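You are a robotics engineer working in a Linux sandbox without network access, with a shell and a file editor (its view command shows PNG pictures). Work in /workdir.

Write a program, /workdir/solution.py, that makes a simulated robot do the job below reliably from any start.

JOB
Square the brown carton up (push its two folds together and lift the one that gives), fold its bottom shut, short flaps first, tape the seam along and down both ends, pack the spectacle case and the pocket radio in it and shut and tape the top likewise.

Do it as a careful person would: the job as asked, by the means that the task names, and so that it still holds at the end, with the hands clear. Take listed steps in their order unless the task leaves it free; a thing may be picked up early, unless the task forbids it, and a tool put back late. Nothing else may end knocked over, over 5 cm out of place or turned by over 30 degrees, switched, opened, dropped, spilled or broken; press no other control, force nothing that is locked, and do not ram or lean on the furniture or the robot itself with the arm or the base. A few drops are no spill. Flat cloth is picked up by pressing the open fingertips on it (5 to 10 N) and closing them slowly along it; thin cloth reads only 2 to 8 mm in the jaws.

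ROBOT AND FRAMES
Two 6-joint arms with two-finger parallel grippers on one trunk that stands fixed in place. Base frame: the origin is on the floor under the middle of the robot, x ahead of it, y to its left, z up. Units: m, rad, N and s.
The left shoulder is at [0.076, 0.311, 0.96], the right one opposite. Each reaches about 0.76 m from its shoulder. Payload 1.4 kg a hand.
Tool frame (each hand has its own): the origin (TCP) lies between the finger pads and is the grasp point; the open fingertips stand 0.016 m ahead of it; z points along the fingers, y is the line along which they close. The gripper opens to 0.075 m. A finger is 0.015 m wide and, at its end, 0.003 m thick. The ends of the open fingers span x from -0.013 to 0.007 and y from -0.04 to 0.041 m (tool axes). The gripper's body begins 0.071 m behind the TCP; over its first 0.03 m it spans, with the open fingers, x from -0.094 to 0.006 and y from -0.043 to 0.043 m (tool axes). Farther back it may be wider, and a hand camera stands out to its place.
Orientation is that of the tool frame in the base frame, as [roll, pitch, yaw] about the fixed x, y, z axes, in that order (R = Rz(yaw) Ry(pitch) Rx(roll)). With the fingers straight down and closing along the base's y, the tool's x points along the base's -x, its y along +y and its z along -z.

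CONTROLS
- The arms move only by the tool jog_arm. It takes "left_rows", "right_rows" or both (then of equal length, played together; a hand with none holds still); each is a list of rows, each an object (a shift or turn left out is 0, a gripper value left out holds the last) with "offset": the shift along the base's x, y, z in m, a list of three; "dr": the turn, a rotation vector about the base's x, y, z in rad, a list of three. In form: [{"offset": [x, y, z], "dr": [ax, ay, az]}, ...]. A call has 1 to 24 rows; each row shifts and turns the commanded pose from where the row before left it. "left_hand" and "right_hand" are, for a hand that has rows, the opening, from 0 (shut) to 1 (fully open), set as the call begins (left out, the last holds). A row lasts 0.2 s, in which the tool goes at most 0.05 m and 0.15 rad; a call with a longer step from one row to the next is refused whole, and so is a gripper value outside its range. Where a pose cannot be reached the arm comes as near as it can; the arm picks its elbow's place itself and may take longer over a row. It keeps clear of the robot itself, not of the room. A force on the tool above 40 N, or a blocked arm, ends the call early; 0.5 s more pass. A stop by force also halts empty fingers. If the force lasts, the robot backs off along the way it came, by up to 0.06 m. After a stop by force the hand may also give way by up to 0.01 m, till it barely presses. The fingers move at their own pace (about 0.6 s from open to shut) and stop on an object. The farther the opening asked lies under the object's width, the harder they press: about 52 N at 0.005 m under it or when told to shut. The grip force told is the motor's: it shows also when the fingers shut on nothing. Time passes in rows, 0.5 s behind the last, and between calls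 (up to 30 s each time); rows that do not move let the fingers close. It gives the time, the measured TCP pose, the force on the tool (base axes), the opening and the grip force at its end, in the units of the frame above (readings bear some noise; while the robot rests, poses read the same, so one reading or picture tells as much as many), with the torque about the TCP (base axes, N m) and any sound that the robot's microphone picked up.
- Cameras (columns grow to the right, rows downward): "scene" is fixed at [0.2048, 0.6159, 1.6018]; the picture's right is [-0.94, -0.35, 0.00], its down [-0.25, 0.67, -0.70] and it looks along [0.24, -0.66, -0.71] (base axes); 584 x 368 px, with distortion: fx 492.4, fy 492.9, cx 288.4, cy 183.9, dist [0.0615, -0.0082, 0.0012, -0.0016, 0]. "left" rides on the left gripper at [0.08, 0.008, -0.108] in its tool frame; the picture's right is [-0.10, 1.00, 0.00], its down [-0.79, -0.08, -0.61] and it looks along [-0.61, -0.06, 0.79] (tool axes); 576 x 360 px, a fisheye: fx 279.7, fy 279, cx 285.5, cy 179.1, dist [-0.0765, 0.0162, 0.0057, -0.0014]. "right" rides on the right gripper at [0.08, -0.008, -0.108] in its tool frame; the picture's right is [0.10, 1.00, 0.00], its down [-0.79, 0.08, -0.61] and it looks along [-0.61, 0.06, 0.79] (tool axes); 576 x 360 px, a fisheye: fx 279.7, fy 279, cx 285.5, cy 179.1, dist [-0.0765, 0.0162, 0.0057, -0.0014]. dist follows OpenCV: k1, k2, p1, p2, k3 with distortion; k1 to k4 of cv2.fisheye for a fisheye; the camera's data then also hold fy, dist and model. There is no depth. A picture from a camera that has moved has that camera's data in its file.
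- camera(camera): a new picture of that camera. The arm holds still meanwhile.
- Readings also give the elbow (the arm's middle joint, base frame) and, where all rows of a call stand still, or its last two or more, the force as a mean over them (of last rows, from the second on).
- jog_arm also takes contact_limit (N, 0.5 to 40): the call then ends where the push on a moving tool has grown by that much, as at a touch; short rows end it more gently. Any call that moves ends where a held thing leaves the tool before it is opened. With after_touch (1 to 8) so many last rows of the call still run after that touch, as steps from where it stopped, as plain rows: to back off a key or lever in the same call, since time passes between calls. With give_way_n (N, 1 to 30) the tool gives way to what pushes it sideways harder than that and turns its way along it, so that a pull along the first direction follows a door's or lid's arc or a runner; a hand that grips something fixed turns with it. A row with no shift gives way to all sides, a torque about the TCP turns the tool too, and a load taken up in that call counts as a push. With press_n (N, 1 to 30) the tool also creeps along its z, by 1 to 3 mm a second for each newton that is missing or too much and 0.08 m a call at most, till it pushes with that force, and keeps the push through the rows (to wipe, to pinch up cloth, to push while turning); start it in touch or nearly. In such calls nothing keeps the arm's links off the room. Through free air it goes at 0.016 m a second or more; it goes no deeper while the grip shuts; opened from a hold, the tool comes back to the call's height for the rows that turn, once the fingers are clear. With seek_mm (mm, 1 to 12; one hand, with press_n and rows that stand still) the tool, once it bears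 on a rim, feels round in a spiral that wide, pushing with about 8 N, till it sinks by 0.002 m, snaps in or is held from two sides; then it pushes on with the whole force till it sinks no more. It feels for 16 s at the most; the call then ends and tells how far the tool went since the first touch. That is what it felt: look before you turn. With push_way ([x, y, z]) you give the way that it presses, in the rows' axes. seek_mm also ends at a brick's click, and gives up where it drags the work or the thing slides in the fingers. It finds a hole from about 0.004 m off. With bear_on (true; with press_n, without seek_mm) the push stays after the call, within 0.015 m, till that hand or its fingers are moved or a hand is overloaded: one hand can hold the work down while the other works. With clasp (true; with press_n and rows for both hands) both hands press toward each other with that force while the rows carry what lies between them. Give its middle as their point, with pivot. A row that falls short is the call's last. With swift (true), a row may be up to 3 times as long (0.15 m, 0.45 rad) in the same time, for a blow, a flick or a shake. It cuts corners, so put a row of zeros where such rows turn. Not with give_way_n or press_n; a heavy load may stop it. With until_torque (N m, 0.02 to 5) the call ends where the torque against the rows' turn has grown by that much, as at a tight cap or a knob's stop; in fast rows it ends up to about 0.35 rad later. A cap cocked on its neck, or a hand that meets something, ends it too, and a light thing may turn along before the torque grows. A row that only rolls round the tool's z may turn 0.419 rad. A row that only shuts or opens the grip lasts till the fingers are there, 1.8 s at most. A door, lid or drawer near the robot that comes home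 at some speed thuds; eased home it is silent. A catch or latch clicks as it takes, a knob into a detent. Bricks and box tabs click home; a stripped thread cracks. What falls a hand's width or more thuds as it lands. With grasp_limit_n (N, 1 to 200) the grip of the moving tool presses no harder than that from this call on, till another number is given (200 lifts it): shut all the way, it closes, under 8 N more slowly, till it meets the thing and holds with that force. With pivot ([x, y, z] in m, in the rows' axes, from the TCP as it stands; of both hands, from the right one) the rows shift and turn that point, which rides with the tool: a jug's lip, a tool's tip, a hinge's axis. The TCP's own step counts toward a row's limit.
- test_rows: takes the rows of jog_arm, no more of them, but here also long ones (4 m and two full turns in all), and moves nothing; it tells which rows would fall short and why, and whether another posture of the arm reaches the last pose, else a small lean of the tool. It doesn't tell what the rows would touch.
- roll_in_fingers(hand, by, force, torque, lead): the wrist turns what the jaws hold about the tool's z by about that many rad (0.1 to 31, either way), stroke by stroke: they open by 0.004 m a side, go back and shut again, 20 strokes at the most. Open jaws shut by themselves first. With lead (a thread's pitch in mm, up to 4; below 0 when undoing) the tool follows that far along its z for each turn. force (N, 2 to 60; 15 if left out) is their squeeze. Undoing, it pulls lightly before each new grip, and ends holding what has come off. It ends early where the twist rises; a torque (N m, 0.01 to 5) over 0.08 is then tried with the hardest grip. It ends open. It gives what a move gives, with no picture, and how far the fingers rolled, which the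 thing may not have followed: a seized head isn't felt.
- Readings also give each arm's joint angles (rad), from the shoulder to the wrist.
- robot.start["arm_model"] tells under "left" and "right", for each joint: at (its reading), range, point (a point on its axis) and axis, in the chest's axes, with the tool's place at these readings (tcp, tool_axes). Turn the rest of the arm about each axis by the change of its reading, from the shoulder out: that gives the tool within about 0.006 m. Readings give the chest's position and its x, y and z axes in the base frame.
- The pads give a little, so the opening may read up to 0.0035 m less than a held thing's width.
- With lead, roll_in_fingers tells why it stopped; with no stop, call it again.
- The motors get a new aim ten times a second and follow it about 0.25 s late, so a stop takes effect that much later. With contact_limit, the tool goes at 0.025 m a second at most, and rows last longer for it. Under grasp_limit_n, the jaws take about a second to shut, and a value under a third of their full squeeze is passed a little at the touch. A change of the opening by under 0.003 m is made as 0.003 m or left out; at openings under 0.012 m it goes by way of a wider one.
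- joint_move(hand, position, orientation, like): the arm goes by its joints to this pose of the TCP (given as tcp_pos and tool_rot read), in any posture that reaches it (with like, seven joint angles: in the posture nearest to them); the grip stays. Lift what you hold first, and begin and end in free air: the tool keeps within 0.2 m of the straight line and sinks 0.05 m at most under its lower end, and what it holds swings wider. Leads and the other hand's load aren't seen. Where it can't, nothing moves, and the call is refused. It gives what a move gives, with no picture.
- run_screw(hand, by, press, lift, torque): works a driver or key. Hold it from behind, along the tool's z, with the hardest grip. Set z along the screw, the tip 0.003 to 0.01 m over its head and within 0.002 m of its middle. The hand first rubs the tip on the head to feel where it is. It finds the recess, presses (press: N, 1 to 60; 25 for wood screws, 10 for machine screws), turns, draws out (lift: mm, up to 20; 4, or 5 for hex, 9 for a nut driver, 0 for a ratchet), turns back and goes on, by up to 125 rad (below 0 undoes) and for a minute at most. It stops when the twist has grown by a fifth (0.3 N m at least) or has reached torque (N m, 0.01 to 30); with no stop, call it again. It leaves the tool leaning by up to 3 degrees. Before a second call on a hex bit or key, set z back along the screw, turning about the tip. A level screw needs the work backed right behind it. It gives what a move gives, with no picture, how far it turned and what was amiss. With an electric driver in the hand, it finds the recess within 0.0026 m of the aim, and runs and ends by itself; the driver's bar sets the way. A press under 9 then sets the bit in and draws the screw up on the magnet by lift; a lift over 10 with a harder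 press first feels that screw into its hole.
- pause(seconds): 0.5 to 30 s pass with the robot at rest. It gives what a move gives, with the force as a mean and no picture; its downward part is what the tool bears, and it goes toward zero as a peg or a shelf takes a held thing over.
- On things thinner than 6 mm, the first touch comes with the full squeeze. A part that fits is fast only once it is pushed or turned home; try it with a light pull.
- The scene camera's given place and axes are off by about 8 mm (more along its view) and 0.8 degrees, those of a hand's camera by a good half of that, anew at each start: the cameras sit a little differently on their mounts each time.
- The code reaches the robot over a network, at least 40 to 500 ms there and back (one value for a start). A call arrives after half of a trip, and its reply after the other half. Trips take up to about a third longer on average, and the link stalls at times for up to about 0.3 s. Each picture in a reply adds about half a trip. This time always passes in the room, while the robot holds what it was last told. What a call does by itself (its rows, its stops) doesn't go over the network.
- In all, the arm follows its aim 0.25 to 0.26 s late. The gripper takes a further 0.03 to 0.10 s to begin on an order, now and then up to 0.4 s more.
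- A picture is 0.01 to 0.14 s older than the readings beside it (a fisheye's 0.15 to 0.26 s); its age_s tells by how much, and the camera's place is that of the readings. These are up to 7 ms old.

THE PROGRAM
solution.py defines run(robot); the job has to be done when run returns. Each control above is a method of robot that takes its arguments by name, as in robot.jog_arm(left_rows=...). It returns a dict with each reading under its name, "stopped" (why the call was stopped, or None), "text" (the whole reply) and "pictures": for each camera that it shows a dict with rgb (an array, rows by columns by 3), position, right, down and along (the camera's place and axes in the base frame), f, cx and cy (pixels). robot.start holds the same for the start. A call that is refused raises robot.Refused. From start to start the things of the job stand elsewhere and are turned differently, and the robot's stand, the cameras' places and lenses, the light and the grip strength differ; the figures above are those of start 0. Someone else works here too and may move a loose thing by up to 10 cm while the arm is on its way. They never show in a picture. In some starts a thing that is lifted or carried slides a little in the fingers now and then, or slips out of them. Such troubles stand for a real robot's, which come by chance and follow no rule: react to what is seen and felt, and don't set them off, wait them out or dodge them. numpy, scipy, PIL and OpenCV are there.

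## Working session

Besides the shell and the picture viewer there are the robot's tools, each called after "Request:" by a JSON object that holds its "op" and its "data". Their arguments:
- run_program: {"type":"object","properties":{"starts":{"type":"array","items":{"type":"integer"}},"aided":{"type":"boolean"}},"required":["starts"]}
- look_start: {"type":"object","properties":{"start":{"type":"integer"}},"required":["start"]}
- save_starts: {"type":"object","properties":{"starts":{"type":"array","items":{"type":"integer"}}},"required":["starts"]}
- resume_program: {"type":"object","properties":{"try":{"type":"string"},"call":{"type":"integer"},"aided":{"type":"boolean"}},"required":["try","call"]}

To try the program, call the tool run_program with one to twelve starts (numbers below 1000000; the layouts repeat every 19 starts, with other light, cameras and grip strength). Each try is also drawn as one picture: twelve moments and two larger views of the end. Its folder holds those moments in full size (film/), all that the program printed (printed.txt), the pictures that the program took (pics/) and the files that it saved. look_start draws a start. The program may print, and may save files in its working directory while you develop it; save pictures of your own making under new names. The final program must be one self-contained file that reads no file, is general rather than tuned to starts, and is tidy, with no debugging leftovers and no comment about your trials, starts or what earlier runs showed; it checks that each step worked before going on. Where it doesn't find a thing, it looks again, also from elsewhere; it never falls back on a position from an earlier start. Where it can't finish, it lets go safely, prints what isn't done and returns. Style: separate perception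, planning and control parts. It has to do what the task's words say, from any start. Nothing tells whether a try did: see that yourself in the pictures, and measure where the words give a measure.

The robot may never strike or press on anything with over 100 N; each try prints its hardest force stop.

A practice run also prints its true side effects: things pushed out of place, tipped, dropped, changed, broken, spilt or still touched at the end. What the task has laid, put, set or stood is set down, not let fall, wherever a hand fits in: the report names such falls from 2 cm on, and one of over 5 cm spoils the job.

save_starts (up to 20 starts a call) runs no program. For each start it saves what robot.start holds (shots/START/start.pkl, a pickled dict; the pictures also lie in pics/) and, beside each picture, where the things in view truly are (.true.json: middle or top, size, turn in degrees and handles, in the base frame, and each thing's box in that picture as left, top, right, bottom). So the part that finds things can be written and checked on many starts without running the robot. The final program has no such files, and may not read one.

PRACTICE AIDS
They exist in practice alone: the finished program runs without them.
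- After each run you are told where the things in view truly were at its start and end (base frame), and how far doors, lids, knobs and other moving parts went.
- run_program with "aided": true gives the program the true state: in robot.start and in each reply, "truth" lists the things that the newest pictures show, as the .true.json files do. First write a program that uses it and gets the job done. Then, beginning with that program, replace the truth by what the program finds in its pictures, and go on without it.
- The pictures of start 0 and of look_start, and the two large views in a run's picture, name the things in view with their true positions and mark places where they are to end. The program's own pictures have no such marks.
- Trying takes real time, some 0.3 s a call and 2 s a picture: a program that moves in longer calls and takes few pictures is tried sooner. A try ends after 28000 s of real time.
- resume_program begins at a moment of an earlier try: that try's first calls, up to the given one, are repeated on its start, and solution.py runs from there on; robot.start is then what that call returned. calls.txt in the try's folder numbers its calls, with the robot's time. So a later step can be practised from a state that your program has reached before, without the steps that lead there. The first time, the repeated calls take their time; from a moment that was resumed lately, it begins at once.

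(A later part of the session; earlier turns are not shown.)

```bash
cd /workdir/dev; cat lib2.py plan.py e14.py e11.py sim.py simr.py mk.sh
```

```text
def flat(b):
    c = b.truth['brown carton']; C = np.array(c['centre']); C[2] = TABLE; u = head(c['yaw']); return C - 0.11 * u, c['yaw']
def sweep(b, at, AA, **kw):
    P = [at(a) for a in AA]; return b.path([p[0] for p in P], [p[1] for p in P], **kw)
def pinch(c, psi, th, thh, chi=50, off=-0.02, depth=0.026):
    u = head(psi); f = np.cross(UP, u)
    def gn(t): return np.cos(t) * f - np.sin(t) * UP, np.sin(t) * f + np.cos(t) * UP
    g, n = gn(rad(th)); g2, n2 = gn(rad(thh))
    return c + 0.0766 * n - 0.0456 * g - (0.076 - depth) * g2 + off * u, frame(np.cos(rad(chi)) * g2 + np.sin(rad(chi)) * u, y=n2)
def where(b, tag='', cams=('scene',)):
    S = tell(b, tag, cams); W = {n.split()[2]: np.array(t['centre']) for n, t in S.items() if n.endswith('wall')}
    if 'brown carton' in S: W['front'] = np.array(S['brown carton']['centre'])
    print('   ', {k: v.round(3).tolist() for k, v in W.items()})
    return S
def roll_over(b, c0, psi0, c1, psi1, far=0.122):
    p, R = pinch(c0, psi0, 0, 0)[0], pinch(c0, psi0, 0, 15)[1]; d = unit(R[:, 2] * [1, 1, 0])
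    u = head(psi0); G = np.column_stack([u, UP, np.cross(u, UP)])
    travel(b, 'left', (p - 0.06 * np.cross(UP, u), R), [(c0, G, np.array([0.115, 0.08, 0.122]))] + things(b), gap=0.064); where(b, 'before'); b.go(left=(p, R), step=0.015); where(b, 'in', ('scene', 'left'))
    b.grip(6, left_hand=0); b.show('grip', ['left']); where(b, 'grip', ('scene', 'left'))
    def at(t):
        th = 90 * t; s = min(1, t / 0.65); psi = psi0 + (psi1 - psi0) * min(1, t * 2.5); f = np.cross(UP, head(psi))
        e0 = c0 + far * np.cross(UP, head(psi0)); e1 = c1 - 0.078 * f; e = e0 + (e1 - e0) * s; e[2] = TABLE + np.interp(t, [0, 0.15, 0.6, 0.75, 1], [0, 0.025, 0.025, 0.005, 0])
        c = e + f * (0.078 * np.sin(rad(th)) - far * np.cos(rad(th))) + UP * (0.078 * np.cos(rad(th)) + far * np.sin(rad(th)))
        return L(pinch(c, psi, th, th + np.interp(t, [0, 0.2, 0.6, 0.85, 1], [15, 5, 12, 12, 0])), 1.0 * UP * (t < 0.8))
    for k in range(4):
        b.path(left=[at(t) for t in np.linspace(k / 4, k / 4 + 0.25, 9)[1:]], step=0.02); 
    b.show('end', ['left']); b.grip(4, left_hand=0.5); p, R = b.cmd['left']; b.go(left=(p - 0.04 * R[:, 2] + 0.03 * UP, R), step=0.02); where(b, 'set')
def fkv(arm, Q):
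    def rot(a, i, j):
        M = np.zeros(a.shape + (3, 3)); M[..., 3 - i - j, 3 - i - j] = 1
        M[..., i, i] = M[..., j, j] = np.cos(a); M[..., j, i] = np.sin(a); M[..., i, j] = -M[..., j, i]; return M
    Z = rot(Q[..., 0], 0, 1); R2, R3, R4 = (Z @ rot(Q[..., 1:k].sum(-1), 2, 0) for k in (2, 3, 4))
    el = arm.base + Z[..., 0] * 0.02 + R2[..., 2] * arm.L1; wr = el + R3 @ arm.FORE; w = wr + R4[..., 0] * arm.L3
    R = R4 @ rot(Q[..., 4], 0, 1) @ rot(Q[..., 5], 1, 2) @ arm.R0
    return w + R @ arm.TCP, R, np.stack([w + 0.055 * R4[..., 2], wr, wr * 0.67 + el * 0.33, wr * 0.33 + el * 0.67, el], -2)
def spheres(h, Q, S):
    p, R, links = fkv(ARM[h], Q)
    return np.concatenate([p[..., None, :] + S[:, :3] @ np.swapaxes(R, -1, -2), links], -2), np.r_[S[:, 3], LINK_R]
def box(lo, hi): return (np.add(lo, hi) / 2, np.eye(3), np.subtract(hi, lo) / 2)
TRUNK = [box((-0.3, -0.42, 0), (0.15, 0.42, 0.89))]
def room(h, Q, S, boxes, other=None):
    X, r = spheres(h, Q, S); d = X[..., 2] - TABLE
    for bx in boxes: d = np.minimum(d, box_dist(X, bx))
    d[..., :-2] = np.minimum(d[..., :-2], box_dist(X[..., :-2, :], TRUNK[0]))
    if other is not None:
        Y, ro = other; D = np.sqrt(np.maximum((X * X).sum(-1)[..., None] - 2 * X @ Y.T + (Y * Y).sum(-1), 0)) - ro
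        d = np.minimum(d, D.min(-1) - 0.01)
    return (d - r).min(-1)
def route(h, q0, q1, S, boxes, other, want=0.03):
    rng = np.random.default_rng(0); T = np.linspace(0, 1, 17)[:, None]; W = np.array([0.45, 0.45, 0.35, 0.2, 0.2, 0.08])
    c0, c1 = room(h, np.array([q0, q1]), S, boxes, other)
    def ok(Q):
        need = np.minimum(want, np.minimum(c0 - 0.002 + 0.15 * np.linalg.norm((Q - q0) * W, axis=-1), c1 - 0.002 + 0.15 * np.linalg.norm((Q - q1) * W, axis=-1)))
        return room(h, Q, S, boxes, other) >= need
    def leg(a, V): return ok(a[..., None, :] + (V - a)[..., None, :] * T).all(-1)
    if leg(q0, q1): return [q1]
    A, B = [], []
    for spread in (0.25, 0.4, 0.6, 0.6, 0.8, 0.8):
        V = np.clip(q0 + (q1 - q0) * rng.random((250, 1)) + spread * rng.normal(size=(250, 6)) * [0.6, 0.8, 0.8, 1, 1, 1], Arm.LO + 0.1, Arm.HI - 0.1)
        V = V[ok(V) & (V[:, 2] > -1.0) & (ikv(ARM[h], *fkv(ARM[h], V)[:2])[1] > 0.05)]; a, b = leg(q0, V), leg(q1, V)
        def far(a, b): return np.linalg.norm((a - b) * W, axis=-1)
        if (a & b).any(): U = V[a & b]; return [U[np.argmin(far(U, q0) + far(U, q1))], q1]
        A += list(V[a]); B += list(V[b])
        if A and B:
            a, b = np.array(A), np.array(B); cost = far(a, q0)[:, None] + far(a[:, None], b) + far(b, q1)
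            i, j = np.unravel_index(np.argsort(cost, axis=None)[:150], cost.shape); good = leg(a[i], b[j])
            if good.any(): k = np.argmax(good); return [a[i[k]], b[j[k]], q1]
    return None
def travel(b, h, pose, boxes, gap=None, held=None, **kw):
    o = 'left' if h == 'right' else 'right'; g = max(b.last[h + '_finger_gap'], gap or 0); S = hand_spheres(g)
    if held is not None: S = np.vstack([S, held])
    q0 = ARM[h].ik(*b.cmd[h])[0]; q1, m = ARM[h].ik(*pose)
    way = route(h, q0, q1, S, boxes, spheres(o, ARM[o].ik(*b.pose(o))[0], hand_spheres(b.last[o + '_finger_gap'])))
    if way is None: print('NO ROUTE', h); way = [q1]
    P = []
    for q in way:
        p, R, _ = fkv(ARM[h], q0 + (q - q0) * np.linspace(0, 1, 11)[:, None])
        n = max(1, int(np.ceil(10.3 * max(rows_needed((p[i], R[i]), (p[i + 1], R[i + 1]), 0.04, 0.13) for i in range(10)))))
        P += list(zip(*fkv(ARM[h], q0 + (q - q0) * np.linspace(0, 1, n + 1)[1:, None])[:2])); q0 = q
    if gap is not None: kw[h + '_hand'] = gap / 0.075
    return b.path(**{h: P}, step=0.048, turn=0.148, **kw)
def things(b):
    B = []
    for n in ('spectacle case', 'pocket radio', 'red tape gun', 'lost property tray', 'carton leaflet'):
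        t = b.truth.get(n)
        if t and 'centre' in t: B.append((np.array(t['centre']), rz(rad(t['yaw'])), np.array(t['size']) / 2))
    return B
def upright(b):
    T = b.truth; l, r = (np.array(T[f'brown carton {k} wall']['centre']) for k in ('left', 'right')); u = unit((r - l) * [1, 1, 0])
    return (l + r) / 2, np.column_stack([u, np.cross(UP, u), UP])
def flap_point(c, G, k, ang, r=0.056, side=0, lift=0):
    out = np.array(OUT[k], float); short = out[0] != 0; a = rad(ang); d = UP * np.cos(a) - out * np.sin(a); n = out * np.cos(a) + UP * np.sin(a)
    return c + G @ (out * (HL if short else HW) + UP * (HH - 0.004 * short) + d * r + n * (CARD + lift) + side * np.array([not short, short, 0])), G @ n
def tipat(P, R): return P - R @ np.array([-0.003, 0, 0.016]), R
def fold_pair(b, c, G, kl, kr, top, ang0):
    AA = [0, 30, 60, 90, top]; R = {}
    for h, k in (('left', kl), ('right', kr)):
        R[h] = choose(h, [flap_point(c, G, k, a, lift=0.004)[0] for a in AA], [carton_boxes(c, G, {**ang0, kl: a, kr: a}) + things(b) for a in AA])
    for h, k in (('left', kl), ('right', kr)):
        travel(b, h, tipat(flap_point(c, G, k, 0, lift=0.03)[0], R[h]), carton_boxes(c, G, ang0) + things(b), gap=0)
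    def at(a, F=2, lift=0.002):
        return [ARM[h].loaded(tipat(P, R[h]), -F * n) for h, (P, n) in (('left', flap_point(c, G, kl, a, lift=lift)), ('right', flap_point(c, G, kr, a, lift=lift)))]
    for a0, a1 in ((0, 25), (28, 50), (54, 85), (90, top)):
        sweep(b, at, np.linspace(a0, a1, 9), step=0.015); tell(b, str(a1))
    b.go(*at(top, 3.5)); b.note(b.r.pause(seconds=4)); tell(b, 'held'); b.show()
    sweep(b, lambda a: at(a, 0, 0.01), np.linspace(top, 50, 12)); tell(b, 'released')
def run(robot):
    b = Bot(robot); tell(b)
    A, y = flat(b); c = A + 0.11 * head(y) + 0.078 * UP
    b.move(right=(np.array([0.30, -0.42, 1.0]), tool(0, 20)))
    roll_over(b, c, y, np.array([0.43, -0.10, TABLE + 0.122]), -62)
    tell(b, '', ('scene', 'left'))
    if 'brown carton right wall' not in b.truth: c, G = np.array([0.4325, -0.1365, 0.856]), rz(rad(-61))
    else: c, G = upright(b)
    print(c, G[:, 0])
    fold_pair(b, c, G, 'L', 'R', 135, {})
def flat(b):
    c = b.truth['brown carton']; C = np.array(c['centre']); C[2] = TABLE; u = head(c['yaw']); return C - 0.11 * u, c['yaw']
def drag(b, A1, y1):
    A0, y0 = flat(b)
    RL, RR = tool(-35, 25), tool(0, 25)
    def at(t, z, F):
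        A = A0 + (A1 - A0) * t; u = head(y0 + (y1 - y0) * t)
        return L(tipped(A + 0.06 * u + z * UP, RL), -F * UP), Rr(tipped(A + 0.30 * u + z * UP, RR), -F * UP)
    b.move(*at(0, 0.06, 0), left_hand=0, right_hand=0); b.go(*at(0, 0.01, 6), step=0.015)
    P = [at(t, 0.01, 6) for t in np.linspace(0, 1, 10)]; b.path([p[0] for p in P], [p[1] for p in P])
    b.go(*at(1, 0.06, 0), step=0.02); tell(b, 'off')

def angle(b):
    r = b.r.camera(camera='scene'); b.note(r)
    a = [180 - t['now'] if 'back' in t['name'] else t['now'] for t in r['truth'] if t['name'].endswith('wall')]
    return a[0] if a else -1

TIP = np.array([[x, y, 0.016] for x in (-0.013, 0.007) for y in (-0.003, 0.003)])
def corner(P, inward, f, xt, yt, off):
    """pose with the tip's lowest corner at P's height and its leading corner over P"""
    hd = np.cos(rad(off)) * f + np.sin(rad(off)) * inward; side = np.cos(rad(off)) * inward - np.sin(rad(off)) * f
    z = -UP * np.cos(rad(xt)) + hd * np.sin(rad(xt)); x = -hd * np.cos(rad(xt)) - UP * np.sin(rad(xt))
    R = frame(z * np.cos(rad(yt)) + side * np.sin(rad(yt)), x=x); T = TIP @ R.T; lead = T[np.argmax(T @ inward + 0.3 * T[:, 2])]
    return P - np.array([lead[0], lead[1], T[:, 2].min()]), R

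def sweep(b, at, AA, **kw):
    P = [at(a) for a in AA]; return b.path([p[0] for p in P], [p[1] for p in P], **kw)
def square(b, slide=0.12):
    A, yaw = flat(b); u = head(yaw); f = np.cross(UP, u); B = A + 0.22 * u
    def fold(a): return B + 0.15 * (np.cos(rad(a)) * u + np.sin(rad(a)) * UP)
    def Lp(d, z, a=0): return corner(A - d * u + z * UP, u, f, 5, np.interp(a, [20, 90], [33, 42]), 10)
    def Rp(d, z, a=0):
        t = np.clip((a - 15) / 30, 0, 1)
        return corner(fold(a) + d * u + (z - 0.005 * min(1, a / 10)) * UP, -u, f, 28 + 4 * t, 15 + 27 * t, 30 * (1 - t))
    b.move(Lp(0.018, 0.03), Rp(0.018, 0.03), left_hand=0, right_hand=0)
    b.go(L(Lp(0.018, 0), -3 * UP), Rr(Rp(0.018, 0), -3 * UP), step=0.012)
    b.go(L(Lp(0.0, 0), 6 * u - 3 * UP), Rr(Rp(0.0, 0), -6 * u - 3 * UP), step=0.008)
    def at(a):
        F = np.interp(a, [0, 12, 25, 45], [20, 20, 11, 6])
        return L(Lp(0, 0, a), F * u - 3 * UP), Rr(Rp(0, 0.002, a), F * unit(A + 0.08 * u - fold(a)))
    b.go(*at(2), step=0.01); sweep(b, at, np.linspace(2, 14, 8)); sweep(b, at, np.linspace(16, 45, 14)); tell(b, '45')
    sweep(b, lambda a: (L(Lp(0, 0, 30), 2 * u - 3 * UP), Rp(0.004 + 0.02 * (45 - a) / 30, 0.002, a)), np.linspace(42, 14, 8))
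    def ramp(a, out=0, up=0):
        t = rad(np.interp(a, [12, 95, 125], [28, 0, -5])); R = frame(-UP * np.cos(t) - u * np.sin(t) + 0.3 * f, x=u)
        return fold(a) + (out + 0.002) * u + (0.0066 + up) * UP - R @ np.array([-0.031, 0, -0.001]), R
    b.go(right=Rp(0.035, 0.03, 14), step=0.02)
    b.move(right=ramp(12, 0.025, 0.01)); b.go(right=ramp(12, 0.02), step=0.01)
    def at2(a, z=0, more=0):
        F = np.interp(a, [12, 45, 90, 110, 125], [8, 4, 3, 1, 0]); V = np.interp(a, [12, 30, 70, 90, 125], [0, 1, 3, 4, 5])
        return L(Lp(np.interp(a, [100, 135], [0, 0.085]), z, a), (F + 1 + more) * u - 3 * (z == 0) * UP), Rr(ramp(a), -F * u - V * UP)
    b.go(*at2(12), step=0.01); sweep(b, at2, np.linspace(14, 88, 20)); tell(b, '88')
    P = []
    for t in range(12):
        A = A + slide * u / 12; B = A + 0.22 * u; P.append(at2(90, 0.01, 2))
    b.path([p[0] for p in P], [p[1] for p in P]); tell(b, 'slid')
    A = A + u * np.dot(b.pose('left')[0] - Lp(0, 0.01, 90)[0], u); B = A + 0.22 * u; print('A', A, flat(b))
    sweep(b, lambda a: at2(a, 0.01), np.linspace(92, 140, 16)); tell(b, 'top'); b.go(left=Lp(0.13, 0.16, 90)); b.note(b.r.pause(seconds=4))
    b.path(right=[Rr(ramp(a), -1 * UP) for a in np.linspace(135, 110, 6)] + [ramp(a, (110 - a) * 0.0007, (110 - a) * 0.0007) for a in np.linspace(106, 70, 8)]); tell(b, 'rest')
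def clasp(c, psi, phi, d, F, gam=58):
    u = head(psi); f = np.cross(UP, u); e = np.cos(rad(phi)) * f - np.sin(rad(phi)) * UP; g = rad(gam)
    RL = frame(np.sin(g) * u + np.cos(g) * e, x=np.sin(g) * e - np.cos(g) * u)
    RR = frame(-0.65 * u + 0.6 * f - 0.55 * UP, x=-f - UP)
    return L(tipped(c - (0.117 + d) * u, RL), F * u), Rr(tipped(c + (0.115 + d) * u, RR), -F * u)
def turn(b, c0, psi0, c1, psi1, F=6):
    pl, pr = clasp(c0, psi0, 40, 0.03, 0)
    b.move(pl, (pr[0] + 0.08 * UP + 0.03 * head(psi0), pr[1]), left_hand=0.8, right_hand=0); b.go(pl, pr, step=0.02)
    b.go(*clasp(c0, psi0, 40, 0, F), step=0.008); tell(b, 'clasped')
    def at(t):
        c = c0 + (c1 - c0) * np.clip(t * 2, 0, 1); c[2] = np.interp(t, [0, 0.3, 0.85, 1], [c0[2], TABLE + 0.165, TABLE + 0.165, c1[2] + 0.02])
        return clasp(c, np.interp(t, [0.05, 0.4], [psi0, psi1]), np.interp(t, [0.25, 0.85], [40, 130]), 0, F)
    sweep(b, at, np.linspace(0, 1, 41)); tell(b, 'turned'); b.show()
    b.go(*clasp(c1 - 0.005 * UP, psi1, 130, 0, F), step=0.008); b.go(*clasp(c1, psi1, 130, 0.03, 0), step=0.008); tell(b, 'set')
def run(robot):
    b = Bot(robot)
    A, y = flat(b); M = A + 0.185 * head(y); M[0] = 0.43; M[1] += 0.015
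    drag(b, M - 0.185 * head(-90), -90)
    square(b)
    A, y = flat(b); c = A + 0.11 * head(y) + 0.078 * UP
    turn(b, c, y, np.array([0.45, -0.14, TABLE + 0.122]), -62)
# dry run with a fake robot that follows its commands: prints margins only
import sys,glob
exec(open('/workdir/solution.py').read())
class Fake:
    def __init__(s,n):
        s.start=pickle.load(open(f'/workdir/shots/{n}/start.pkl','rb')); T={}
        for f in glob.glob(f'/workdir/shots/{n}/pics/*.true.json'):
            for t in json.load(open(f))['things']: T[t['name']]=t
        s.start['truth']=list(T.values()); s.start['stopped']=None; s.now=dict(s.start)
    def jog_arm(s,**kw):
        s.now=dict(s.now)
        for h in ('left','right'):
            p=np.array(s.now[h+'_tcp_pos']); R=Rot.from_euler('xyz',s.now[h+'_tool_rot'])
            for r in kw.get(h+'_rows',[]): p=p+r['offset']; R=Rot.from_rotvec(r['dr'])*R
            s.now[h+'_tcp_pos']=p; s.now[h+'_tool_rot']=R.as_euler('xyz')
        return s.now
    def __getattr__(s,k): return lambda **kw: s.now
run(Fake(int(sys.argv[1])))
# dry run from a given state:  simr.py x y yaw
import sys
src=open('sim.py').read().replace("run(Fake(int(sys.argv[1])))","")
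exec(src); F=Fake(11)
for t in F.start['truth']:
    if t['name']=='brown carton': t['centre']=[float(sys.argv[1]),float(sys.argv[2]),0.737]; t['yaw']=float(sys.argv[3])
run(F)
#!/bin/bash
cat "$@" > /workdir/solution.py
```

```bash
cd /workdir; cat runs/029_start11/calls.txt | sed -n 40,60p | cut -c1-200; cat runs/029_start11/printed.txt | tail -30 | cut -c1-260; ls runs/029_start11 runs/029_start11/pics | head -60; python - <<'E'
import json
d=json.load(open('/workdir/shots/11/pics/000_scene.true.json'))
for t in d['things']: print(t)
E
```

```text
40 81.7 s jog_arm
41 84.0 s jog_arm
42 86.4 s jog_arm
43 88.2 s jog_arm
44 89.7 s jog_arm
45 90.1 s camera
46 90.5 s camera
47 90.9 s camera
48 94.0 s jog_arm
49 97.8 s jog_arm
50 100.8 s jog_arm
51 101.0 s camera
52 103.7 s jog_arm
53 104.0 s camera
54 105.2 s jog_arm
55 105.5 s camera
56 106.8 s jog_arm
57 107.0 s camera
58 108.1 s jog_arm
59 112.9 s pause
60 113.2 s camera
[] t=59 c=[0.466, -0.166, 0.737] yaw=-89.0 tilt=0 lw=91 F [0.6, -1.2, 0.1] [-1.6, 0.4, -0.2]
[before] t=71 c=[0.466, -0.166, 0.737] yaw=-89.0 tilt=0 lw=91 F [-0.6, 0.4, 1.2] [0.8, -1.0, 0.8]
    {'back': [0.466, -0.163, 0.89], 'left': [0.465, -0.053, 0.814], 'right': [0.468, -0.276, 0.814], 'front': [0.466, -0.166, 0.737]}
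[in] t=73 c=[0.466, -0.166, 0.737] yaw=-89.0 tilt=0 lw=91 F [-0.7, 1.5, 0.9] [-0.8, -0.4, -0.1]
    {'back': [0.466, -0.163, 0.89], 'left': [0.465, -0.053, 0.814], 'right': [0.468, -0.276, 0.814], 'front': [0.466, -0.166, 0.737]}
grip left p [ 0.3693 -0.1492  0.9135] err [-1. -2. 24.] [-2. -3. -0.] F [-0.2, 0.6, 1.9] gap 0.0026
[grip] t=76 c=[0.465, -0.167, 0.741] yaw=-89.0 tilt=2 kbf=-11 lw=89 F [-0.2, 0.6, 1.9] [1.4, 0.1, -0.1]
    {'back': [0.468, -0.166, 0.895], 'left': [0.464, -0.055, 0.815], 'right': [0.469, -0.278, 0.821], 'front': [0.465, -0.167, 0.741]}
end left p [ 0.483  -0.0474  0.9609] err [-5. -1.  8.] [-1. -0. -1.] F [-1.1, -0.1, -0.5] gap 0.0026
[set] t=90 c=[0.353, -0.136, 0.856] yaw=-61.0 tilt=90 lw=88 F [0.7, 0.0, -1.0] [1.0, -0.7, 1.0]
    {'back': [0.49, -0.067, 0.856], 'left': [0.367, -0.003, 0.856], 'right': [0.476, -0.199, 0.856], 'front': [0.353, -0.136, 0.856]}
[] t=90 c=[0.353, -0.136, 0.856] yaw=-61.0 tilt=90 lw=88 F [0.7, 0.0, -1.0] [1.0, -0.7, 1.0]
[ 0.4215 -0.101   0.856 ] [ 0.486  -0.8739  0.    ]
choose left margin 0.46 clear 1.28 z [ 0.17 -0.3  -0.94] x [-0.47  0.81 -0.34]
choose right margin 0.30 clear 0.62 z [ 0.12  0.12 -0.98] x [ 0.26 -0.96 -0.09]
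[25] t=101 c=[0.35, -0.128, 0.856] yaw=-62.0 tilt=90 rbf=20 lbf=19 lw=87 F [-1.7, 3.4, 0.8] [5.2, -1.5, 1.6]
[50] t=104 c=[0.349, -0.129, 0.856] yaw=-62.0 tilt=90 lbf=26 rbf=37 lw=85 F [-3.9, 6.4, 0.5] [2.2, -4.3, 2.3]
STOP stopped in row 2 (left hand): the arm was blocked (hand on something outside); the command []
[85] t=105 c=[0.35, -0.129, 0.856] yaw=-62.0 tilt=90 lbf=20 rbf=33 lw=84 F [-0.6, 1.3, 2.5] [-0.8, -1.0, 1.2]
STOP None roached as far as the arm can: row 2 (row 2: the arm would meet the other arm; short by 0.006 m and 0.0 rad)']
[135] t=107 c=[0.35, -0.129, 0.856] yaw=-62.0 tilt=90 lbf=27 rbf=42 lw=84 kbf=-2 F [-3.0, 4.8, 1.5] [5.1, -1.6, 4.0]
STOP None ached as far as the arm can: row 1 (row 1: the arm would meet the other arm; short by 0.018 m and 0.017 rad)']
[held] t=113 c=[0.351, -0.13, 0.856] yaw=-62.0 tilt=90 rbf=43 lbf=33 lw=84 kbf=-2 F [-3.8, 4.8, 5.4] [3.1, -2.9, 3.4]
 left p [ 0.3644 -0.0006  0.9215] err [0. 0. 0.] [ 0.  0. -0.] F [-3.8, 4.8, 5.4] gap 0.0
 right p [ 0.4633 -0.179   0.9431] err [0. 0. 0.] [0. 0. 0.] F [3.1, -2.9, 3.4] gap 0.0
STOP None ached as far as the arm can: row 1 (row 1: the arm would meet the other arm; short by 0.012 m and 0.017 rad)']
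[released] t=114 c=[0.355, -0.137, 0.856] yaw=-61.0 tilt=90 rbf=60 lbf=35 lw=86 F [-4.5, 8.3, 7.1] [2.7, -2.1, 4.4]
runs/029_start11:
calls.txt
film
film.png
pics
printed.txt
solution.py

runs/029_start11/pics:
037_scene.json
037_scene.png
038_scene.json
038_scene.png
043_scene.json
043_scene.png
045_scene.json
045_scene.png
046_left.json
046_left.png
048_scene.json
048_scene.png
049_left.json
049_left.png
058_scene.json
058_scene.png
059_scene.json
059_scene.png
060_left.json
060_left.png
065_scene.json
065_scene.png
067_scene.json
067_scene.png
069_scene.json
069_scene.png
071_scene.json
071_scene.png
075_scene.json
075_scene.png
077_scene.json
077_scene.png
{'name': 'brown carton', 'centre': [0.494, -0.051, 0.737], 'size': [0.22, 0.091, 0.004], 'yaw': -87.0, 'tilt': 0, 'foot_top_z': [0.735, 0.738], 'box': [268, 214, 310, 223]}
{'name': 'spectacle case', 'centre': [0.577, 0.24, 0.757], 'size': [0.052, 0.15, 0.036], 'yaw': 114.0, 'tilt': 0, 'foot_top_z': [0.739, 0.775], 'box': [183, 254, 261, 291]}
{'name': 'brown carton inside', 'top': [0.455, -0.053, 0.813], 'size': [0.208, 0.138], 'yaw': -87.0}
{'name': 'pocket radio', 'centre': [0.546, 0.316, 0.77], 'size': [0.1, 0.03, 0.062], 'yaw': -160.0, 'tilt': 0, 'foot_top_z': [0.739, 0.801], 'box': [194, 289, 251, 323]}
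{'name': 'brown carton back bottom flap', 'centre': [0.418, -0.205, 0.746], 'handles': [[0.39, -0.242, 0.746]], 'moves': 'turns', 'axis': [0.05, -1.0, 0.0], 'pivot': [0.456, -0.203, 0.746], 'now': 0.0, 'shut_open': [90.0, 0.0], 'box': [321, 118, 361, 177]}
{'name': 'red tape gun', 'centre': [0.56, -0.484, 0.764], 'size': [0.307, 0.125, 0.058], 'yaw': 4.0, 'tilt': 0, 'foot_top_z': [0.735, 0.793], 'handles': [[0.468, -0.508, 0.764]], 'box': [264, 49, 364, 90]}
{'name': 'brown carton back wall', 'centre': [0.502, -0.201, 0.746], 'moves': 'turns', 'axis': [-1.0, -0.05, 0.0], 'pivot': [0.508, -0.311, 0.744], 'now': 178.0, 'shut_open': [90.0, 0.0], 'box': [282, 113, 333, 173]}
{'name': 'brown carton back top flap', 'centre': [0.586, -0.197, 0.746], 'handles': [[0.615, -0.195, 0.746]], 'moves': 'turns', 'axis': [-0.05, 1.0, 0.0], 'pivot': [0.548, -0.199, 0.746], 'now': 0.0, 'shut_open': [90.0, 0.0], 'box': [253, 111, 299, 167]}
```

View /workdir/start0/pics/000_scene.png

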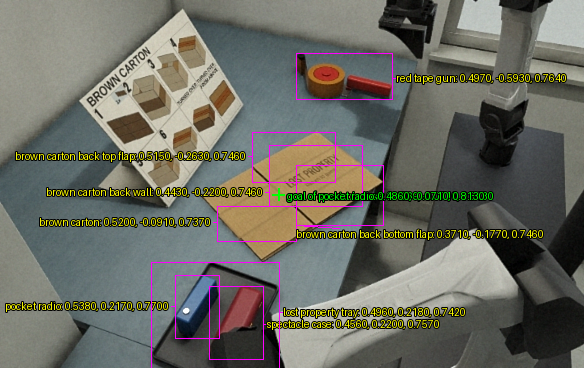

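```bash
cd /workdir; ls -la pics | head -50; for d in runs/00[2-8]*; do echo $d $(ls $d/pics | grep png | wc -l); done; cat dev/lib0.py | sed -n 130,207p; cat dev/e5.py
```

```text
total 15528
drwxr-xr-x 2 agent agent    4096 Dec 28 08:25 .
drwxr-xr-x 7 agent agent    4096 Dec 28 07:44 ..
-rw-r--r-- 1 agent agent 2329234 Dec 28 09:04 a.png
-rw-r--r-- 1 agent agent 2612002 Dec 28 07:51 b.png
-rw-r--r-- 1 agent agent 1659747 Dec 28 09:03 m.png
-rw-r--r-- 1 agent agent 2710172 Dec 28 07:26 m0.png
-rw-r--r-- 1 agent agent 2625016 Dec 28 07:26 m1.png
-rw-r--r-- 1 agent agent 1732667 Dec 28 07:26 s0.png
-rw-r--r-- 1 agent agent 2208550 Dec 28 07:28 tops.png
runs/002_start0 10
runs/003_start0 12
runs/004_start11 13
runs/005_start11 14
runs/006_start11 12
runs/007_start8 20
runs/008_start11 12
    seen = {}
    for c in cams:
        r = b.r.camera(camera=c); b.note(r)
        for t in r.get('truth', []): seen[t['name']] = t
    o = [f"[{tag}] t={b.last['time']:.0f}"]
    c = seen.get('brown carton')
    if c: o.append(f"c={c['centre']} yaw={c['yaw']} tilt={c['tilt']}")
    for n, t in seen.items():
        if 'now' in t: o.append(''.join(w[0] if w != 'back' else 'k' for w in n.split()[2:]) + f"={t['now']:.0f}")
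    print(' '.join(o), 'F', b.last['left_force'], b.last['right_force'])
    return seen
def path(b, left=None, right=None, **kw):
    """lists of absolute poses, one a row"""
    T = {h: t for h, t in (('left', left), ('right', right)) if t is not None}
    rows = {}
    for h, L in T.items():
        p0, R0 = b.cmd[h]; rows[h] = []
        for p, R in L:
            p = np.asarray(p, float)
            rows[h].append({'offset': (p - p0).tolist(), 'dr': logr(R @ R0.T).tolist()}); p0, R0 = p, R
    N = len(next(iter(rows.values())))
    for i in range(0, N, 24):
        r = b.r.jog_arm(**{h + '_rows': v[i:i + 24] for h, v in rows.items()}, **kw); b.note(r)
        short = [k + ': ' + str(r[k]) for k in r if 'out of reach' in k]
        if r['stopped'] or short:
            print('STOP', r['stopped'], short)
            for h in T: b.cmd[h] = b.pose(h)
            return r
    for h, L in T.items(): b.cmd[h] = (np.asarray(L[-1][0], float), L[-1][1])
    return r
def tipped(p, R, d=0.016): return np.asarray(p, float) - d * R[:, 2], R
KP = np.array([80, 80, 80, 10, 10, 10.])
def forced(b, h, pose, F, at=(0, 0, 0.016)):
    """command that makes the tool rest at pose while it exerts F at the tool point at"""
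    k = b.kin[h]; q, e = k.ik(np.asarray(pose[0], float), pose[1], b.q(h))
    p, R, P, A = k.chain(q)
    tau = np.cross(A, p + R @ np.asarray(at) - P) @ np.asarray(F, float)
    p2, R2, _, _ = k.chain(q + tau / KP)
    return p2, R2
LOG = []
def logit(b):
    for h in ('left', 'right'):
        LOG.append((h, b.cmd[h], b.pose(h), b.q(h), b.last[h + '_force'], b.last[h + '_ft_torque']))
    pickle.dump(LOG, open('log.pkl', 'wb'))
UP = np.array([0, 0, 1.])
def jpath(b, h, pose, n=None, step=0.04, turn=0.12, seed=None):
    k = b.kin[h]; q0, _ = k.ik(*b.cmd[h], b.q(h)); q1, e = k.ik(np.asarray(pose[0], float), pose[1], q0 if seed is None else np.array(seed, float), n=100)
    if e > 1e-3:
        for j6 in (0, 1.5, -1.5):
            q1, e = k.ik(np.asarray(pose[0], float), pose[1], np.array([q0[0], 0.5, 1.7, 0.5, 1.57, j6]), n=100)
            if e < 1e-3: break
    if e > 1e-3: print('UNREACHABLE', h, pose[0], q1, e)
    S = [k.chain(q0 + (q1 - q0) * t)[:2] for t in np.linspace(0, 1, 21)]
    if n is None:
        n = int(np.ceil(20 * max(max(np.linalg.norm(a[0] - c[0]) / step, np.linalg.norm(logr(a[1] @ c[1].T)) / turn) for a, c in zip(S, S[1:])))) or 1
    return [k.chain(q0 + (q1 - q0) * t)[:2] for t in np.linspace(0, 1, n + 1)[1:]]
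def move(b, left=None, right=None, step=0.04, turn=0.12, **kw):
    T = {h: t for h, t in (('left', left), ('right', right)) if t is not None}
    n = max(len(jpath(b, h, t, step=step, turn=turn)) for h, t in T.items())
    return path(b, **{h: jpath(b, h, t, n) for h, t in T.items()}, **kw)
def grip(b, n=4, **kw):
    return b.go(**{h: (None, None) for h in ('left', 'right') if h + '_hand' in kw}, n=n, **kw)
def gunframe(s, al):
    al = np.radians(al); x = np.cos(al) * s - np.sin(al) * UP; z = np.cross(s, UP)
    return np.column_stack([x, np.cross(z, x), z])
def gunpose(roller, s, al, beta=20, gx=-0.075, gz=-0.008):
    G = gunframe(s, al); return roller + G @ np.array([gx - 0.141, 0.032, gz]), G @ tool(0, beta, 180)
def fetch_gun(b, head=70, beta=20, gx=-0.075):
    g = b.truth['red tape gun']; H = np.array(g['handles'][0]); G = rz(np.radians(g['yaw'])); H = H + G @ [gx + 0.094, 0, -0.008]
    R = tool(g['yaw'], 20)
    move(b, right=(H + 0.09 * UP, R), right_hand=0.7); b.go(right=(H, R), step=0.02); grip(b, right_hand=0)
    R2 = tool(head, 20); H2 = H + [0, -0.0, 0]
    b.go(right=(H + 0.01 * UP, R), n=2); b.go(right=(H2 + 0.01 * UP, R2)); b.go(right=(H2, R2), n=2); grip(b, right_hand=0.7)
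    b.go(right=(H2 + 0.08 * UP, R2), step=0.02)
    tell(b); g = b.truth['red tape gun']; print(g); H = np.array(g['handles'][0]); G = rz(np.radians(g['yaw'])); H = H + G @ [gx + 0.094, 0, -0.008]
    R3 = G @ tool(0, beta, 180)
    move(b, right=(H + 0.08 * UP, R3)); b.go(right=(H, R3), step=0.02); grip(b, right_hand=0); b.show('grasp')
    b.go(right=(H + 0.10 * UP, R3), step=0.02); b.show('lifted'); tell(b); print(b.truth['red tape gun'])
def flat(b):
    c = b.truth['brown carton']; C = np.array(c['centre']); C[2] = TABLE; u = head(c['yaw']); return C - 0.11 * u, c['yaw']
def drag(b, A1, y1):
    A0, y0 = flat(b)
    RL, RR = tool(-35, 25), tool(0, 25)
    def at(t, z, F):
        A = A0 + (A1 - A0) * t; u = head(y0 + (y1 - y0) * t)
        return L(tipped(A + 0.06 * u + z * UP, RL), -F * UP), Rr(tipped(A + 0.30 * u + z * UP, RR), -F * UP)
    b.move(*at(0, 0.06, 0), left_hand=0, right_hand=0); b.go(*at(0, 0.01, 6), step=0.015); tell(b, 'pressed')
    P = [at(t, 0.01, 6) for t in np.linspace(0, 1, 10)]; b.path([p[0] for p in P], [p[1] for p in P]); tell(b, 'dragged'); b.show()
    b.go(*at(1, 0.06, 0), step=0.02); tell(b, 'off')
def square(b):
    A, yaw = flat(b); u = head(yaw); f = np.cross(UP, u); B = A + 0.22 * u; C = B + 0.15 * u
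    RL = frame(-UP + 0.85 * u, x=-f); RR = frame(-UP - 0.22 * u + 0.25 * f, x=-f)
    print('margins', ARM['left'].ik(*tipped(A, RL)), ARM['right'].ik(*tipped(C, RR)))
    b.move(tipped(A - 0.03 * u + 0.06 * UP, RL), tipped(C + 0.03 * u + 0.06 * UP, RR), left_hand=0, right_hand=0)
    b.go(tipped(A - 0.02 * u - 0.005 * UP, RL), tipped(C + 0.02 * u - 0.005 * UP, RR), step=0.015)
    def at(a):
        F = np.interp(a, [0, 15, 30, 45], [22, 22, 12, 6]); C = B + 0.15 * (np.cos(rad(a)) * u + np.sin(rad(a)) * UP); d = unit(A + 0.08 * u - C)
        return L(tipped(A + 0.002 * UP, RL), F * u - 4 * UP), Rr(tipped(C + 0.003 * u, RR), F * d)
    b.go(*at(0), step=0.008); tell(b, 'pushed'); b.show()
    def sweep(at, AA):
        P = [at(a) for a in AA]; b.path([p[0] for p in P], [p[1] for p in P])
    sweep(at, np.linspace(0, 12, 9)); tell(b, '12')
    sweep(at, np.linspace(14, 30, 8)); tell(b, '30'); sweep(at, np.linspace(32, 48, 8)); tell(b, '48')
    p, R = b.cmd['right']; b.go(right=(p + 0.055 * u + 0.01 * UP, R), step=0.01); S = tell(b, 'released')
    a0 = [180 - t['now'] if 'back' in n else t['now'] for n, t in S.items() if n.endswith('wall')][0]
    if a0 < 12: return
    A, yaw = flat(b); u = head(yaw); f = np.cross(UP, u); B = A + 0.22 * u
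    def vee(a, back=0, F=0):
        C = B + 0.15 * (np.cos(rad(a)) * u + np.sin(rad(a)) * UP) + 0.002 * UP
        e = rad(np.interp(a, [20, 90], [33, 45])); z = -np.cos(e) * u - np.sin(e) * UP
        R = frame(z + 0.45 * f, y=np.cross(z, f) * -1)
        if ARM['right'].ik(C, R)[1] < 0: R = R @ rz(np.pi)
        depth = min(0.025, 0.02 / np.tan(rad(a / 2)))
        return L(tipped(A + 0.002 * UP, RL), (F + 1) * u - 3 * UP), Rr(tipped(C + z * (depth - back), R), F * unit(A + 0.06 * u - C))
    b.move(right=vee(a0, 0.045)[1], right_hand=0.04 / 0.075); tell(b, 'before', ('scene', 'right'))
    b.go(*vee(a0, 0, 3), step=0.01); tell(b, 'in', ('scene', 'right'))
    sweep(lambda a: vee(a, 0, 3), np.linspace(a0, 70, 10)); tell(b, '70')
    sweep(lambda a: vee(a, 0, 3), np.linspace(72, 105, 10)); tell(b, '105', ('scene', 'right')); b.show()
    sweep(lambda a: vee(a, 0, 1), np.linspace(102, 85, 6)); b.go(*vee(85, 0.06), step=0.01); tell(b, 'done')
    b.note(b.r.pause(seconds=10)); tell(b, '10s')
def run(robot):
    b = Bot(robot)
    A, y = flat(b); M = A + 0.185 * head(y) + [-0.03, -0.04, 0]
    drag(b, M - 0.185 * head(-78), -78)
    square(b)
```

```bash
cd /workdir; for d in runs/00[2-8]*; do echo $d $(ls $d/pics | grep png | tr '\n' ' '); done; cat dev/mont.py; python dev/mont.py pics/m.png 3 1.0 $(ls runs/003_start0/pics/*.png | head -12)
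```

```text
runs/002_start0 000_left.png 000_right.png 000_scene.png 002_right.png 004_right.png 007_right.png 009_right.png 012_right.png 014_left.png 015_scene.png
runs/003_start0 000_left.png 000_right.png 000_scene.png 009_right.png 011_right.png 014_right.png 016_right.png 019_right.png 021_left.png 024_left.png 026_left.png 027_scene.png
runs/004_start11 000_left.png 000_right.png 000_scene.png 003_scene.png 004_left.png 005_right.png 007_scene.png 009_scene.png 011_scene.png 013_scene.png 015_scene.png 017_scene.png 020_scene.png
runs/005_start11 000_left.png 000_right.png 000_scene.png 004_scene.png 005_left.png 006_right.png 008_scene.png 009_right.png 011_scene.png 013_scene.png 015_scene.png 017_scene.png 019_scene.png 022_scene.png
runs/006_start11 000_left.png 000_right.png 000_scene.png 005_scene.png 007_scene.png 009_scene.png 011_scene.png 013_scene.png 015_scene.png 017_scene.png 018_left.png 019_right.png
runs/007_start8 000_left.png 000_right.png 000_scene.png 005_scene.png 007_scene.png 009_scene.png 011_scene.png 014_scene.png 019_scene.png 021_scene.png 023_scene.png 025_scene.png 028_scene.png 033_scene.png 035_scene.png 037_scene.png 039_scene.png 042_scene.png 043_left.png 044_right.png
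runs/008_start11 000_left.png 000_right.png 000_scene.png 004_left.png 005_right.png 007_scene.png 009_scene.png 011_scene.png 013_scene.png 015_scene.png 016_left.png 017_right.png
import sys
from PIL import Image, ImageDraw
# usage: mont.py out cols scale files...
out=sys.argv[1]; cols=int(sys.argv[2]); sc=float(sys.argv[3]); fs=sys.argv[4:]
ims=[Image.open(f).convert('RGB') for f in fs]
W=int(max(i.size[0] for i in ims)*sc); H=int(max(i.size[1] for i in ims)*sc)
m=Image.new('RGB',(W*cols,H*((len(ims)+cols-1)//cols)))
for k,(f,i) in enumerate(zip(fs,ims)):
    i=i.resize((int(i.size[0]*sc),int(i.size[1]*sc)),Image.LANCZOS); ImageDraw.Draw(i).text((3,3),f.split('/')[-1][:-4],fill='yellow')
    m.paste(i,((k%cols)*W,(k//cols)*H))
m.save(out)
```

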